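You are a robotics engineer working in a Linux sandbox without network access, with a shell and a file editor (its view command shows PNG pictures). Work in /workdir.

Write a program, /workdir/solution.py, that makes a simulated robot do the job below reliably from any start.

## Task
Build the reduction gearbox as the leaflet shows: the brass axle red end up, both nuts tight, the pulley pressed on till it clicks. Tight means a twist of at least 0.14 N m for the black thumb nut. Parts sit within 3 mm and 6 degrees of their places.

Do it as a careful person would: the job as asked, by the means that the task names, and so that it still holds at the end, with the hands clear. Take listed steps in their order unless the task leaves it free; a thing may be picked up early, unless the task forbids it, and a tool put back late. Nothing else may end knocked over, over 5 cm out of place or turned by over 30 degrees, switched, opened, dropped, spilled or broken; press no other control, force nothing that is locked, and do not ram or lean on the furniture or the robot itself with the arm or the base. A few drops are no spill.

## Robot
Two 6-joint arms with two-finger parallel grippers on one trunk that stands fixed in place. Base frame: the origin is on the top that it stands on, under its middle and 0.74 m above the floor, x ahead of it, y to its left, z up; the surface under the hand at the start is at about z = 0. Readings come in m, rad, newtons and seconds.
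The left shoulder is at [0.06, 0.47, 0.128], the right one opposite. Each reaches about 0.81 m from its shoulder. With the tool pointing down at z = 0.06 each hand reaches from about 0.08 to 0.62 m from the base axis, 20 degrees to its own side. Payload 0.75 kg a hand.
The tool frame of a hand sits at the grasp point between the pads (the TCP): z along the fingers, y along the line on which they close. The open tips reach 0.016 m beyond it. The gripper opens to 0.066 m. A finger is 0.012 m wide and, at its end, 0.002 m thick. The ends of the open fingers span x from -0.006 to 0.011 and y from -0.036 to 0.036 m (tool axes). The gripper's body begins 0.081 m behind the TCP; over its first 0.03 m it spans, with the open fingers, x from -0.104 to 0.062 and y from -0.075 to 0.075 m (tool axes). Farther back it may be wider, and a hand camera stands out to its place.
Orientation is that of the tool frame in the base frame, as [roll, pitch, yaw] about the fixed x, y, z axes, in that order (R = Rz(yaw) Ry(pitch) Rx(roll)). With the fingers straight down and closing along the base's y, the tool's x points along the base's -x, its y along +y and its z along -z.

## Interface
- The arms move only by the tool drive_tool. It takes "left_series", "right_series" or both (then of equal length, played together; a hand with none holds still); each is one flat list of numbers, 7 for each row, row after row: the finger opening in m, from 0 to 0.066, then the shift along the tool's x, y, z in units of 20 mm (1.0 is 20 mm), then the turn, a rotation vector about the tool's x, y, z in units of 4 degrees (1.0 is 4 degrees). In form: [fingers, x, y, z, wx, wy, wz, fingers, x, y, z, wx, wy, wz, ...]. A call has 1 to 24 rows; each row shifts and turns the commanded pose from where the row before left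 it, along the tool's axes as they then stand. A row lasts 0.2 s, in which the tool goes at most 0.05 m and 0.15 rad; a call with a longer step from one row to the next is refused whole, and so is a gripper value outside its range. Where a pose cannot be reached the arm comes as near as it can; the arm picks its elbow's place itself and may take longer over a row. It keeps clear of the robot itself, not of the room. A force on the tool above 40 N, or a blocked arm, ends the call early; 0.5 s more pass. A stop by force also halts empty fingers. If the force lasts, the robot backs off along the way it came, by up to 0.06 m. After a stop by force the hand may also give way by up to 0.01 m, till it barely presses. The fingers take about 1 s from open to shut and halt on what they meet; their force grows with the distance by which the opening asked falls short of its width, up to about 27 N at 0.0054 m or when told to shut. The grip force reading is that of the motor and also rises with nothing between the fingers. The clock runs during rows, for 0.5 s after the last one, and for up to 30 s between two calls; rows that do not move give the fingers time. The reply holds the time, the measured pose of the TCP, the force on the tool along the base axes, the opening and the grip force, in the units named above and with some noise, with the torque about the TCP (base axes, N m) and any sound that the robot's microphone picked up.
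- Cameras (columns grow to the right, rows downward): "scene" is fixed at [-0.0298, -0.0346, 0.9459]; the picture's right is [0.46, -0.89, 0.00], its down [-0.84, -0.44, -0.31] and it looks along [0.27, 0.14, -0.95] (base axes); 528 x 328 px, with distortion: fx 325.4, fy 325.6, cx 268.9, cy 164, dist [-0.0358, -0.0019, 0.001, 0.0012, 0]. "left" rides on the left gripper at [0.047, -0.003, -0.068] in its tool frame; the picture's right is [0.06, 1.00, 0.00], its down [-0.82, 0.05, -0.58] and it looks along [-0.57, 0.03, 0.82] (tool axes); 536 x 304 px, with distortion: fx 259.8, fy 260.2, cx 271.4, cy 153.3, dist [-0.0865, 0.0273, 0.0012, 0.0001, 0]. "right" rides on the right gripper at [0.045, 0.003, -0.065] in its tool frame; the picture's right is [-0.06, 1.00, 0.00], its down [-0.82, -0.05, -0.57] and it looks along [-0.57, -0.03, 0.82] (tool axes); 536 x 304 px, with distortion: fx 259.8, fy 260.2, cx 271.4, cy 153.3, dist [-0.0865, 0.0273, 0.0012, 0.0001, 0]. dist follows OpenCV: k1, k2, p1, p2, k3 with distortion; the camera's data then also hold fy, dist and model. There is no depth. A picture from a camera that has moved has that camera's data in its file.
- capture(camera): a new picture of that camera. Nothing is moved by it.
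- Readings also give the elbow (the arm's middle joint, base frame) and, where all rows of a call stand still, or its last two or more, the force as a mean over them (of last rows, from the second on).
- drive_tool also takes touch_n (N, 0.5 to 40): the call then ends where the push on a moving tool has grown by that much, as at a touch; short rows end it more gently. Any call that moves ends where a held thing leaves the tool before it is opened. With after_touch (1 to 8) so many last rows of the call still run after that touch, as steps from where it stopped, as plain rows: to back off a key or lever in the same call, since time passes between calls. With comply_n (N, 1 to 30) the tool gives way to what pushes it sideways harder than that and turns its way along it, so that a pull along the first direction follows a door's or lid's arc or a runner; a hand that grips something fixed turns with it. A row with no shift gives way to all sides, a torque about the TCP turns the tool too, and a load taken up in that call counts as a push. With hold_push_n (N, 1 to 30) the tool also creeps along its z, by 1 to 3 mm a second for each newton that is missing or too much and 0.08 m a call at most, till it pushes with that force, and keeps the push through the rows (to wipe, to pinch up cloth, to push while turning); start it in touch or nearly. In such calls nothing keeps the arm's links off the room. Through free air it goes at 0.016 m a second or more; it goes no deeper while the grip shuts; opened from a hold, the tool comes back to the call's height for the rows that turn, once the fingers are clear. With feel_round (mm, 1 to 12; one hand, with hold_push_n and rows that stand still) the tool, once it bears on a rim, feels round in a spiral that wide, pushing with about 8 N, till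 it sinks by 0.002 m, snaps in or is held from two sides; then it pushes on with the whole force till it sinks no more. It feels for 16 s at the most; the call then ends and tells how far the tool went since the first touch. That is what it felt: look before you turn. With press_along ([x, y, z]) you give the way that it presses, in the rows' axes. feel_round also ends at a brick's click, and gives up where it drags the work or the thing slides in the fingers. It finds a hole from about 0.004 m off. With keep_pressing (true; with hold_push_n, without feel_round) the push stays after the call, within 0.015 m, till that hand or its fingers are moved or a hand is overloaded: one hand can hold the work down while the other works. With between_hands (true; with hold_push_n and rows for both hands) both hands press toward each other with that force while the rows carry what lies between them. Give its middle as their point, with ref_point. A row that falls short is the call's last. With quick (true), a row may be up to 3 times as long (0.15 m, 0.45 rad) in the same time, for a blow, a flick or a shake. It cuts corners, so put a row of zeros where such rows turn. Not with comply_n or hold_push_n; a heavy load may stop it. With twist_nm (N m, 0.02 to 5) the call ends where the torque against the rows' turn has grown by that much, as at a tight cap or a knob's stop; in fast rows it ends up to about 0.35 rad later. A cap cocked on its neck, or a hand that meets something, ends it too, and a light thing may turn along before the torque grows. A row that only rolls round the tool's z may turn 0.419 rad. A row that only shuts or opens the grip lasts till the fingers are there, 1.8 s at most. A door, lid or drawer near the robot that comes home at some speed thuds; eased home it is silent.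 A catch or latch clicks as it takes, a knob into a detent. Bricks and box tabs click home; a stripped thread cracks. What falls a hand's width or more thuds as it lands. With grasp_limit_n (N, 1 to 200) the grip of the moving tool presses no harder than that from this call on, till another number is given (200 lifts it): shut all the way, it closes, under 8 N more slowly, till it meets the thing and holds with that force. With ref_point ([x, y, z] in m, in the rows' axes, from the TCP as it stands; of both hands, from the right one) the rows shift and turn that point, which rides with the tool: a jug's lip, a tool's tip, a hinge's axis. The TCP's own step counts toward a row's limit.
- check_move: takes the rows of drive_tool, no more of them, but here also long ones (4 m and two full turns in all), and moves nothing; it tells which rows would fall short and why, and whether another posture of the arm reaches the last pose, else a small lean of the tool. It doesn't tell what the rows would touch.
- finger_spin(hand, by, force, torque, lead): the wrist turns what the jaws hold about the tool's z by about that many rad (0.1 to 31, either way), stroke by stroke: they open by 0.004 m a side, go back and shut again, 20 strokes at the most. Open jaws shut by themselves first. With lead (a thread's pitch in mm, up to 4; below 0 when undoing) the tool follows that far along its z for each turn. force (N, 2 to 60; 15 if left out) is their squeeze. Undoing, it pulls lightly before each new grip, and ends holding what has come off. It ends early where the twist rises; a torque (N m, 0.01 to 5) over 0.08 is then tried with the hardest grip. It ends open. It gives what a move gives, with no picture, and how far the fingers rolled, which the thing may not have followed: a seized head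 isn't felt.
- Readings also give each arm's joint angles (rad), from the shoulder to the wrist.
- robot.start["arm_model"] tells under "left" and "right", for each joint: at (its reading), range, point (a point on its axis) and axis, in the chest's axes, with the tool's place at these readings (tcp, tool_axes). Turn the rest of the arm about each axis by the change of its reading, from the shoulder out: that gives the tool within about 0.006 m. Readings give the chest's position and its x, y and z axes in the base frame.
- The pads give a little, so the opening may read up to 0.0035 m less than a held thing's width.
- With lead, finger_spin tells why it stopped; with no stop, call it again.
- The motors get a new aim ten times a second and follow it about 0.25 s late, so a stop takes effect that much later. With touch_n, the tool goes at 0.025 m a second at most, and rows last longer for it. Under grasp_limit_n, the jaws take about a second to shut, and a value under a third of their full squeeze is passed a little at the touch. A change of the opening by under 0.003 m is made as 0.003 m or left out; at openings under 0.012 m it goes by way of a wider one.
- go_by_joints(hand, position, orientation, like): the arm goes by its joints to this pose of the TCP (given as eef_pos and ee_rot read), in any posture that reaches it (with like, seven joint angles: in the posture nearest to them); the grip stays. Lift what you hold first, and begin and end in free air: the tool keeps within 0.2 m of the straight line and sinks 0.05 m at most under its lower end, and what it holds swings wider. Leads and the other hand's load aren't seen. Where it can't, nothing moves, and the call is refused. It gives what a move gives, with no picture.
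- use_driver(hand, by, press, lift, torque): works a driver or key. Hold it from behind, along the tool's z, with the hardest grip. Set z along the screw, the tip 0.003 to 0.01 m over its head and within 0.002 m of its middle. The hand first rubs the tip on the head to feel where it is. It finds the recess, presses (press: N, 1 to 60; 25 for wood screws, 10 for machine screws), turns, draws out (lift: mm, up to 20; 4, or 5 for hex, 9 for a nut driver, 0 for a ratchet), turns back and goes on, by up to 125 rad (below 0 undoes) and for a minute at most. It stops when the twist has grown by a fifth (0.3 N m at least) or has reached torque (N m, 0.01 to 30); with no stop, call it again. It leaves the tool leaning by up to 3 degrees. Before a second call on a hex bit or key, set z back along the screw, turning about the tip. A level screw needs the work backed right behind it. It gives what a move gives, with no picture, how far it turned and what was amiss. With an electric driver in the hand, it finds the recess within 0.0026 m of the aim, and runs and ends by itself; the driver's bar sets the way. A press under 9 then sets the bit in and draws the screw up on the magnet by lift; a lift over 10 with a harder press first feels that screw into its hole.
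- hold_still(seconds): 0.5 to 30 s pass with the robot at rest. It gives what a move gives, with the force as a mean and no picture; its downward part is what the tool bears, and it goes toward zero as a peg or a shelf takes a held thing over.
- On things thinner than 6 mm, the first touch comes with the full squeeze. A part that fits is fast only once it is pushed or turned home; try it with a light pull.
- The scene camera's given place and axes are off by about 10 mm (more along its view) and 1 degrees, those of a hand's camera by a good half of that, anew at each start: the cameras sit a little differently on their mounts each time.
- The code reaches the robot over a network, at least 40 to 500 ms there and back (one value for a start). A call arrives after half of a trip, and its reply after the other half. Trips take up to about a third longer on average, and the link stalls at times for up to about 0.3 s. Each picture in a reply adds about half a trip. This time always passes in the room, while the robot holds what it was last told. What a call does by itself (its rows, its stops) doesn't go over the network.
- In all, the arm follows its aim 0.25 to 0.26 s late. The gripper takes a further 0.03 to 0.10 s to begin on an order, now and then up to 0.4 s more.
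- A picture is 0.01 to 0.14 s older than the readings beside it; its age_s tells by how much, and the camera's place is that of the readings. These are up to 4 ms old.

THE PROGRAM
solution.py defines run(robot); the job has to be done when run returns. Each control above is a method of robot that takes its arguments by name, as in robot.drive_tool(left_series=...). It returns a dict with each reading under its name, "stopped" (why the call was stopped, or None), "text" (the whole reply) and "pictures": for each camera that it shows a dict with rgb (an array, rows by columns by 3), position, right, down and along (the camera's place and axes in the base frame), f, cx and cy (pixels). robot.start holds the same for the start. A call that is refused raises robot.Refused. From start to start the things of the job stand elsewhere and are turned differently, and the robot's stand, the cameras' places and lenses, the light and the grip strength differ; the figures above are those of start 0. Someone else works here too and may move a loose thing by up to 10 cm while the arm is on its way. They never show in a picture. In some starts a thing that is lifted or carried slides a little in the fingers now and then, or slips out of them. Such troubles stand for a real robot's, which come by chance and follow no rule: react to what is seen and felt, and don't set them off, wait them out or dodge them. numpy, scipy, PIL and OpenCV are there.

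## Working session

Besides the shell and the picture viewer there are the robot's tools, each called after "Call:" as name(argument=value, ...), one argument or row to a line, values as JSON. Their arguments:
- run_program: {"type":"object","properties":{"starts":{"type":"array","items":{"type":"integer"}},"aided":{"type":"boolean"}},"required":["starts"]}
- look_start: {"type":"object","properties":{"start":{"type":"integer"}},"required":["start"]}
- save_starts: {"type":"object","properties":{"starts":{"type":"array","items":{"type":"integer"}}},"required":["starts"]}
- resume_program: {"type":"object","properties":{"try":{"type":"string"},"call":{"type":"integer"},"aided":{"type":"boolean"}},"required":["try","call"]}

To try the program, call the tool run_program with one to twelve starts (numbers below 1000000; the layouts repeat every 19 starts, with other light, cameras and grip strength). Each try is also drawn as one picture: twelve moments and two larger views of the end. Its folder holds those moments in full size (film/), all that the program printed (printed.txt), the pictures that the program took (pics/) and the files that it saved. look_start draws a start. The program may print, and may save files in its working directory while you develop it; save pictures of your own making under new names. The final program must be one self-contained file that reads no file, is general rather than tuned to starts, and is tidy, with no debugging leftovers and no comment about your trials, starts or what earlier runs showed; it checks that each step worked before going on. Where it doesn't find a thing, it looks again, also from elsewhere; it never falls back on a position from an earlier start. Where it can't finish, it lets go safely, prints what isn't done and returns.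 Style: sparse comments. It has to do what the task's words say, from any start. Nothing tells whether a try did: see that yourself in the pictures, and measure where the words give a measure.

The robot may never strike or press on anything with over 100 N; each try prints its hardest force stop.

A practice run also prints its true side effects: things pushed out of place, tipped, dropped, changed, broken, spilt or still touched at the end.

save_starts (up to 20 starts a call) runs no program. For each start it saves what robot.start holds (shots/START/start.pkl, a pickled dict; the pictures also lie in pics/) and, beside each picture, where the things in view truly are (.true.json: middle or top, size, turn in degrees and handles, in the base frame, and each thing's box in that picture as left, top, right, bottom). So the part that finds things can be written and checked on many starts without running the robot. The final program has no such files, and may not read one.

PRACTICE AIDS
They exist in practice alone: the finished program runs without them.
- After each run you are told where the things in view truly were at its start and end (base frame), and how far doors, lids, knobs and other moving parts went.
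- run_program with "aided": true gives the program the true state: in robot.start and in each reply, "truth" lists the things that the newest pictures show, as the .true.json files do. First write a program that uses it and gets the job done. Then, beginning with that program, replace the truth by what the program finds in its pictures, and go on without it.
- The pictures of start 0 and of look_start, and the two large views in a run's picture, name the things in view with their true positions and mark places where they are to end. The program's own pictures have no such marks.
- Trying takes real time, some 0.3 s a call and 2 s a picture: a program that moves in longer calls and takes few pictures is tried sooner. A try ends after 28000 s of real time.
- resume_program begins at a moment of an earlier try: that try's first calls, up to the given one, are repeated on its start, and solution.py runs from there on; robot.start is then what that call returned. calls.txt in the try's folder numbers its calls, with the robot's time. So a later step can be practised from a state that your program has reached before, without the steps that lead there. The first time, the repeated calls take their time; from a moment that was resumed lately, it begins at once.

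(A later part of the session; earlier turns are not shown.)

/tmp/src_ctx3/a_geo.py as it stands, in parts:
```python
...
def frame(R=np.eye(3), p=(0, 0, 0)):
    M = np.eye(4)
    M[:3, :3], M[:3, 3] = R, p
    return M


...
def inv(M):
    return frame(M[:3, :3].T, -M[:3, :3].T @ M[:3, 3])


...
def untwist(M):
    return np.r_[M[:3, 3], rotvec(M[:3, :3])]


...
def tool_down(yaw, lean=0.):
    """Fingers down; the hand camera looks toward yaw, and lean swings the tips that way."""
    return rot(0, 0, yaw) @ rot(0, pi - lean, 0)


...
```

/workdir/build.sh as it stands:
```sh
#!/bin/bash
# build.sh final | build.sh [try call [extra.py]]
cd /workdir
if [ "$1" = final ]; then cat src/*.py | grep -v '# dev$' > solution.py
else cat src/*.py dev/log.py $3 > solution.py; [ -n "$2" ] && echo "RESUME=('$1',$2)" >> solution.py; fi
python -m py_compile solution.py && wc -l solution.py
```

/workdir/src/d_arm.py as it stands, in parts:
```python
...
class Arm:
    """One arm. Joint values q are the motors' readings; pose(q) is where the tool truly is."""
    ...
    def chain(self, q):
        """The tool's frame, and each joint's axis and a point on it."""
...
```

View /tmp/a.png

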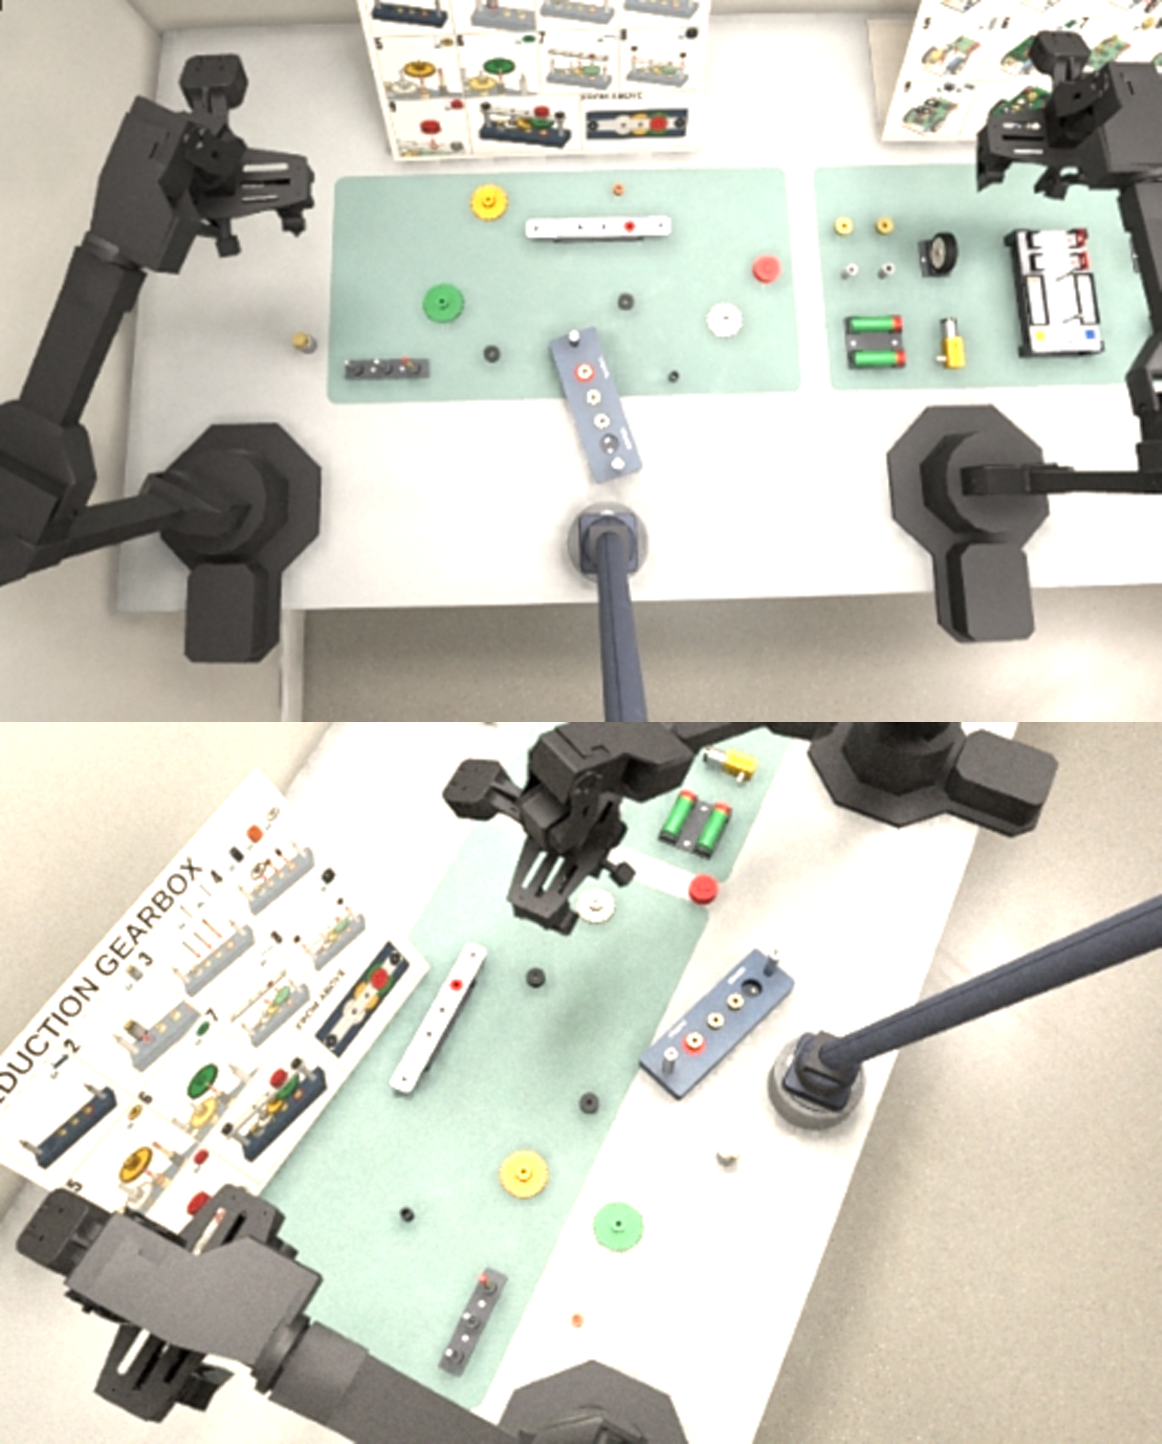

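```bash
cd /workdir && cat > /tmp/x.py <<'E'
def run(robot):
    arm=Arm(robot,'left')
    T0=arm.chain(arm.q)[0]
    def rows(poses,gap):
        s=[];last=T0
        for T in poses:
            st=untwist(inv(last)@T);s+=[gap/1000,*(st[:3]/20),*(st[3:]/radians(4))];last=T
        return [float(v) for v in s]
    for yaw in range(-180,180,15):
        R=tool_down(radians(yaw))
        poses=[frame(R,(230,0,200)),frame(R,(230,0,95))]+[frame(R,(x,0,95)) for x in range(165,55,-5)]
        r=robot.check_move(left_series=rows(poses,33))
        if yaw in(-180,0): print({k:v for k,v in r.items() if k!='text'})
        print(yaw,r['text'][:330].replace('\n',' / '))
E
./build.sh "" "" /tmp/x.py
```

```text
1378 solution.py
```

Call:
run_program(
  starts=[3],
  aided=true,
)

```text
start 3: the program ran to its end; ended at 5 s after 24 calls; force stops 0; side effects: none; picture: runs/021_start3/film.png
truly, at the start (base frame, m): gearbox bed middle [0.175, 0.011, 0.041], turned 17.0 degrees; pinion motor middle [0.266, 0.392, 0.018], turned -151.0 degrees; short collar middle [0.473, -0.029, 0.005], turned 48.0 degrees; white nylon gear middle [0.285, -0.165, 0.008], turned -148.0 degrees; yellow nylon gear middle [0.459, 0.149, 0.008], turned 34.0 degrees; green nylon gear middle [0.318, 0.211, 0.007], turned 100.0 degrees; bridge plate middle [0.415, 0.0, 0.015], turned -90.0 degrees; black thumb nut middle [0.313, -0.034, 0.006], turned 169.0 degrees; black thumb nut middle [0.246, 0.146, 0.006], turned -97.0 degrees; output pulley middle [0.354, -0.226, 0.007], turned -134.0 degrees; drive wheel middle [0.365, -0.46, 0.03], turned 90.0 degrees; brass thumb nut middle [0.41, -0.39, 0.008], turned -90.0 degrees; tall spacer middle [0.345, -0.385, 0.014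], turned -90.0 degrees; robot chassis middle [0.31, -0.61, 0.042], turned -90.0 degrees; brass thumb nut middle [0.41, -0.334, 0.008], turned -90.0 degrees; tall spacer middle [0.345, -0.335, 0.014], turned -90.0 degrees
truly, at the end (base frame, m): gearbox bed middle [0.175, 0.011, 0.041], turned 17.0 degrees; pinion motor middle [0.266, 0.392, 0.018], turned -151.0 degrees; short collar middle [0.473, -0.029, 0.005], turned 48.0 degrees; white nylon gear middle [0.285, -0.165, 0.008], turned -148.0 degrees; yellow nylon gear middle [0.459, 0.149, 0.008], turned 34.0 degrees; green nylon gear middle [0.318, 0.211, 0.007], turned 100.0 degrees; bridge plate middle [0.415, 0.0, 0.015], turned -90.0 degrees; black thumb nut middle [0.313, -0.034, 0.006], turned 169.0 degrees; black thumb nut middle [0.246, 0.146, 0.006], turned -97.0 degrees; output pulley middle [0.354, -0.226, 0.007], turned -134.0 degrees; drive wheel middle [0.365, -0.46, 0.03], turned 90.0 degrees; brass thumb nut middle [0.41, -0.39, 0.008], turned -90.0 degrees; tall spacer middle [0.345, -0.385, 0.014], turned -90.0 degrees; robot chassis middle [0.31, -0.61, 0.042], turned -90.0 degrees; brass thumb nut middle [0.41, -0.334, 0.008], turned -90.0 degrees; tall spacer middle [0.345, -0.335, 0.014], turned -90.0 degrees
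pacer', 'centre': [0.345, -0.335, 0.014], 'size': [0.014, 0.014, 0.028], 'yaw': -90.0, 'tilt': 0, 'foot_top_z': [0.0, 0.028]}], 'pictures': {}}
0 every row is in reach
15 every row is in reach
30 every row is in reach
45 every row is in reach
60 left hand would fall short: row 24 (row 24: the arm would meet the robot's body; short by 0.007 m and 0.0 rad; no clear posture reaches the last pose from here; it does with the tool turned by [-0.14, 0.506, 0.0] rad about the base axes)
75 left hand would fall short: row 23, 24 (row 23: the arm would meet the robot's body; short by 0.005 m and 0.0 rad; no clear posture reaches the last pose from here; it does with the tool turned by [-0.262, 0.454, 0.0] rad about the base axes)
90 left hand would fall short: row 19, 20, 21, 22, 23, 24 (row 19: joint 6 at its end (1 is at the shoulder); short by 0.007 m and 0.017 rad; no clear posture reaches the last pose from here; it does with the tool turned by [-0.367, 0.367, 0.0] rad about the base axes)
105 left hand would fall short: row 3, 4, 5, 6, 7, 8, 9, 10, 11, 12, 13, 14, 15, 16, 17, 18, 19, 20, 21, 22, 23, 24 (row 3: joint 6 at its end (1 is at the shoulder); short by 0.057 m and 0.017 rad; no clear posture reaches the last pose from here; it does with the tool turned by [-0.454, 0.262, 0.0] rad about the base axes)
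120 left hand would fall short: row 1, 2, 3, 4, 5, 6, 7, 8, 9, 10, 11, 12, 13, 14, 15, 16, 17, 18, 19, 20, 21, 22, 23, 24 (row 1: joint 6 at its end (1 is at the shoulder); short by 0.036 m and 0.227 rad; no clear posture reaches the last pose from here; it does with the tool turned by [-0.14, 0.227, 0.0] rad about the base axes)
135 left hand would fall short: row 1, 2, 3, 4, 5, 6, 7, 8, 9, 10, 11, 12, 13, 14, 15, 16, 17, 18, 19, 20, 21, 22, 23, 24 (row 1: joint 6 at its end (1 is at the shoulder); short by 0.066 m and 0.436 rad; another posture of the arm reaches the last pose)
150 left hand would fall short: row 1, 2, 3, 4, 5, 6, 7, 8, 9, 10, 11, 12, 13, 14, 15, 16, 17, 18, 19, 20, 21, 22, 23, 24 (row 1: joint 6 at its end (1 is at the shoulder); short by 0.091 m and 0.646 rad; another posture of the arm reaches the last pose)
165 left hand would fall short: row 1, 2, 3, 4, 5, 6, 7, 8, 9, 10, 11, 12, 13, 14, 15, 16, 17, 18, 19, 20, 21, 22, 23, 24 (row 1: joint 6 at its end (1 is at the shoulder); short by 0.113 m and 0.89 rad; no clear posture reaches the last pose from here; it does with the tool turned by [-0.244, 0.07, 0.0] rad about the base axes)
```

```bash
cd /workdir && ls && wc -l src/*.py dev/*.py && cat build.sh && cat src/a_geo.py src/b_shapes.py
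```

```text
__pycache__
build.sh
dev
pics
runs
shots
solution.py
src
start0
   85 src/a_geo.py
  131 src/b_shapes.py
  265 src/c_vision.py
  207 src/d_arm.py
   52 src/e_calib.py
  143 src/f_world.py
  411 src/g_job.py
   25 dev/base0.py
   45 dev/bed0.py
   45 dev/bed1.py
   84 dev/env.py
   26 dev/err.py
   27 dev/fing.py
   62 dev/fing2.py
   32 dev/kin0.py
   70 dev/log.py
   14 dev/mont.py
   27 dev/parts0.py
   12 dev/rd.py
   31 dev/refine.py
   21 dev/sheet.py
   18 dev/stiff.py
   23 dev/t_stair.py
   13 dev/t_survey.py
   13 dev/trk.py
   65 dev/v0.py
   12 dev/vs.py
 1959 total
#!/bin/bash
# build.sh final | build.sh [try call [extra.py]]
cd /workdir
if [ "$1" = final ]; then cat src/*.py | grep -v '# dev$' > solution.py
else cat src/*.py dev/log.py $3 > solution.py; [ -n "$2" ] && echo "RESUME=('$1',$2)" >> solution.py; fi
python -m py_compile solution.py && wc -l solution.py
"""Builds the reduction gearbox of the leaflet. Lengths are in mm, angles in rad."""
import itertools
from functools import cached_property, lru_cache
from math import acos, asin, atan2, cos, hypot, pi, radians, sin
from typing import NamedTuple

import cv2
import numpy as np
from numpy.linalg import norm
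from scipy.spatial.transform import Rotation

UP = np.array([0., 0., 1.])


class Trouble(Exception):
    """A step that did not work."""


# ---------------------------------------------------------------- geometry

def rot(*vector):
    return cv2.Rodrigues(np.array(vector, float))[0]


def rotvec(R):
    return Rotation.from_matrix(R).as_rotvec()


def frame(R=np.eye(3), p=(0, 0, 0)):
    M = np.eye(4)
    M[:3, :3], M[:3, 3] = R, p
    return M


def shift(*p):
    return frame(p=p)


def flat(x, y, yaw=0., z=0.):
    return frame(rot(0, 0, yaw), (x, y, z))


def inv(M):
    return frame(M[:3, :3].T, -M[:3, :3].T @ M[:3, 3])


def apply(M, points):
    return np.asarray(points, float) @ M[:3, :3].T + M[:3, 3]


def twist(x):
    return frame(rot(*x[3:]), x[:3])


def untwist(M):
    return np.r_[M[:3, 3], rotvec(M[:3, :3])]


def skew(p):
    return np.array([[0, -p[2], p[1]], [p[2], 0, -p[0]], [-p[1], p[0], 0]])


def adjoint(M):
    A = np.zeros((6, 6))
    A[:3, :3] = A[3:, 3:] = M[:3, :3]
    A[:3, 3:] = skew(M[:3, 3]) @ M[:3, :3]
    return A


def wrap(angle, period=2 * pi):
    return (angle + period / 2) % period - period / 2


def heading(M):
    return atan2(M[1, 0] - M[0, 1], M[0, 0] + M[1, 1])


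def tool_down(yaw, lean=0.):
    """Fingers down; the hand camera looks toward yaw, and lean swings the tips that way."""
    return rot(0, 0, yaw) @ rot(0, pi - lean, 0)


def grid(*axes):
    return np.stack(np.meshgrid(*axes, indexing='ij'), -1).reshape(-1, len(axes)).astype(float)



# ---------------------------------------------------------------- shapes

def circle(x, r, z):
    n = max(12, int(2.2 * r))
    a = (np.arange(n) + 0.5) * 2 * pi / n
    return np.c_[x + r * np.cos(a), r * np.sin(a), np.full(n, z), -np.sin(a), np.cos(a), np.zeros(n)]


def segment(a, b, step=4.):
    a, b = np.array(a, float), np.array(b, float)
    n = max(2, int(norm(b - a) / step))
    t = (np.arange(n)[:, None] + 0.5) / n
    return np.c_[a + t * (b - a), np.tile((b - a) / norm(b - a), (n, 1))]


def tooth_edges(count, z):
    pitch, edges = 2 * pi / count, []
    for side in (-1, 1):
        tip, root = (rot(0, 0, side * half * pitch) @ [0.6 * (count + out), 0, z]
                     for half, out in ((0.12, 2), (0.34, -2)))
        edges.append(np.r_[(tip + root) / 2, (tip - root) / norm(tip - root)])
    edges.append([0.6 * (count + 2) - 0.15, 0, z, 0, 1, 0])
    pairs = np.reshape(edges, (-1, 3))
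    return np.vstack([(pairs @ rot(0, 0, -k * pitch)).reshape(-1, 6) for k in range(count)])


class Shape:
    """Upright solids along the x axis, with the origin in the middle of the foot.

    rounds and cores: (x, radius, bottom, top), with and without clean edges; blocks: (half length,
    half width, bottom, top); rings: (x, radius, height); teeth: (count, bottom, top); paint:
    (colour, x, radius or half sizes, height).
    """

    def __init__(self, rounds=(), cores=(), blocks=(), rings=(), teeth=None, paint=()):
        self.rounds, self.blocks, self.teeth, self.paint = rounds, blocks, teeth, paint
        self.solids = [*rounds, *cores] + ([(0, 0.6 * teeth[0] - 0.5, *teeth[1:])] if teeth else [])
        self.height = max(solid[3] for solid in [*self.solids, *blocks])
        self.round = not blocks
        self.radius = max([solid[1] for solid in self.solids] + [block[0] for block in blocks])
        edges = [circle(*ring) for ring in rings] + [circle(x, r, z) for x, r, *ends in rounds for z in ends]
        for length, width, *ends in blocks:
            for side, z in itertools.product((-1, 1), ends):
                edges += [segment((5 - length, side * width, z), (length - 5, side * width, z), 6),
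                          segment((side * length, 5 - width, z), (side * length, width - 5, z))]
        self.fixed = np.vstack(edges + [np.zeros((0, 6))])
        if teeth:
            self.fine = tooth_edges(teeth[0], teeth[2])
            self.blurred = np.vstack([circle(0, 0.6 * teeth[0] + 0.3, z) for z in teeth[1:]])

    def edges(self, eye):
        """Rows of point and direction, for the edges that can be seen from eye."""
        edges = [self.fixed]
        if self.teeth:
            edges.append(self.fine if norm(eye) < TEETH_RANGE else self.blurred)
        for x, r, bottom, top in self.rounds:
            bearing = atan2(eye[1], eye[0] - x)
            half = acos(min(1, r / max(hypot(eye[0] - x, eye[1]), 1e-6)))
            if half > 0.5 and top - bottom > 4:
                for a in (bearing - half, bearing + half):
                    foot = x + r * cos(a), r * sin(a)
                    edges.append(segment((*foot, bottom + 1), (*foot, top - 1), 2.5))
        edges = np.vstack(edges)
        return edges[~self.hides(edges[:, :3], eye)]

    def hides(self, points, eye, slack=0.3):
        way = eye - points
        way[abs(way) < 1e-9] = 1e-9
        hidden = np.zeros(len(points), bool)
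        for x, r, bottom, top in self.solids:
            out = points[:, :2] - [x, 0]
            a, b = (way[:, :2] ** 2).sum(1), (out * way[:, :2]).sum(1)
            root = np.sqrt(np.maximum(b * b - a * ((out ** 2).sum(1) - (r - slack) ** 2), 0))
            levels = (np.array([[bottom + slack], [top - slack]]) - points[:, 2]) / way[:, 2]
            hidden |= (np.maximum((-b - root) / a, levels.min(0)).clip(0)
                       < np.minimum((root - b) / a, levels.max(0)).clip(None, 1))
        for length, width, bottom, top in self.blocks:
            low = (np.array([-length, -width, bottom]) + slack - points) / way
            high = (np.array([length, width, top]) - slack - points) / way
            hidden |= np.minimum(low, high).max(1).clip(0) < np.maximum(low, high).min(1).clip(None, 1)
        return hidden

    def distance(self, points):
        x, y, z = points.T
        sides = [(np.hypot(x - at, y) - r, bottom, top) for at, r, bottom, top in self.solids]
        sides += [(np.maximum(abs(x) - length, abs(y) - width), bottom, top)
                  for length, width, bottom, top in self.blocks]
        return np.min([np.maximum(side, np.maximum(bottom - z, z - top)) for side, bottom, top in sides], 0)


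TEETH_RANGE = 190.
POCKET, FIRST, MIDDLE, OUTPUT, POSTS = -55., -25., 7.4, 42.2, (-84., 84.)
BUSHES = FIRST, MIDDLE, OUTPUT
SLOTS = -38., 0., 38.
SHAPES = {
    'bed': Shape(blocks=[(97.85, 31.95, 0.5, 21.9)],
                 rounds=[(x, 7.42, 22, 33.7) for x in BUSHES] + [(x, 6.35, 22, 66.5) for x in POSTS]
                 + [(x, 2.73, 66.5, 79.7) for x in POSTS],
                 rings=[(POCKET, 12.2, 22), (OUTPUT, 12, 22)] + [(x, 3.95, 34) for x in BUSHES],
                 paint=[('blue', 0, (98, 32), 19), ('red', OUTPUT, 12, 22)]),
    'bridge plate': Shape(blocks=[(95.9, 11.9, 0, 6)],
                          rings=[(x, 3.4, 6) for x in BUSHES + POSTS] + [(OUTPUT, 9, 6)],
                          paint=[('pale', 0, (96, 12), 6), ('red', OUTPUT, 9, 6)]),
    'rack': Shape(blocks=[(56, 13, 0, 3.8)], rounds=[(x, 7.9, 3.8, 17.5) for x in SLOTS],
                  rings=[(x, 3, 4.8) for x in (-19, 19)],
                  paint=[('dark', 0, (56, 13), 4), ('red', SLOTS[2], 3.5, 65)]),
    'motor': Shape(rounds=[(0, 11.65, 1, 27.8)], teeth=(14, 28, 36.2), paint=[('brass', 0, 9, 35)]),
    'steel axle': Shape(rounds=[(0, 2.87, 1, 52.85)], rings=[(0, 1.96, 54.1)]),
    'brass axle': Shape(rounds=[(0, 2.87, 1, 64.85)], rings=[(0, 1.96, 66.1)]),
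    'long collar': Shape(rounds=[(0, 6.42, 0.3, 17.7)], rings=[(0, 3.15, 17.45)], paint=[('black', 0, 7.5, 9)]),
    'short collar': Shape(rounds=[(0, 6.38, 0.4, 8.65)], rings=[(0, 3.15, 8.4)], paint=[('orange', 0, 7, 5)]),
    'white gear': Shape(teeth=(36, 0, 6), cores=[(0, 8.5, 6, 16)], rings=[(0, 3.17, 16)],
                        paint=[('pale', 0, 21, 6), ('dark', 0, 5, 14)]),
    'yellow gear': Shape(teeth=(40, 0, 6), cores=[(0, 8.5, 6, 16)], rings=[(0, 3.17, 16)],
                         paint=[('yellow', 0, 24, 5)]),
    'green gear': Shape(teeth=(44, 0, 6), rounds=[(0, 8, 6, 14)], rings=[(0, 3.17, 14)],
                        paint=[('green', 0, 26.5, 5)]),
    'thumb nut': Shape(rounds=[(0, 10.85, 3, 11.9)], rings=[(0, 3, 11.9)], paint=[('black', 0, 11.5, 6)]),
    'pulley': Shape(rounds=[(0, 17, 0.7, 14)], paint=[('red', 0, 17.5, 8)]),
}


class Thing:
    def __init__(self, kind, pose):
        self.kind, self.shape, self.pose = kind, SHAPES[kind], pose

    def covers(self, pose):
        """Whether the middle of pose lies within this thing's outline."""
        return self.shape.distance(apply(inv(self.pose) @ pose, np.zeros((1, 3))) * [1, 1, 0] + [0, 0, 3.5])[0] < 3
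```

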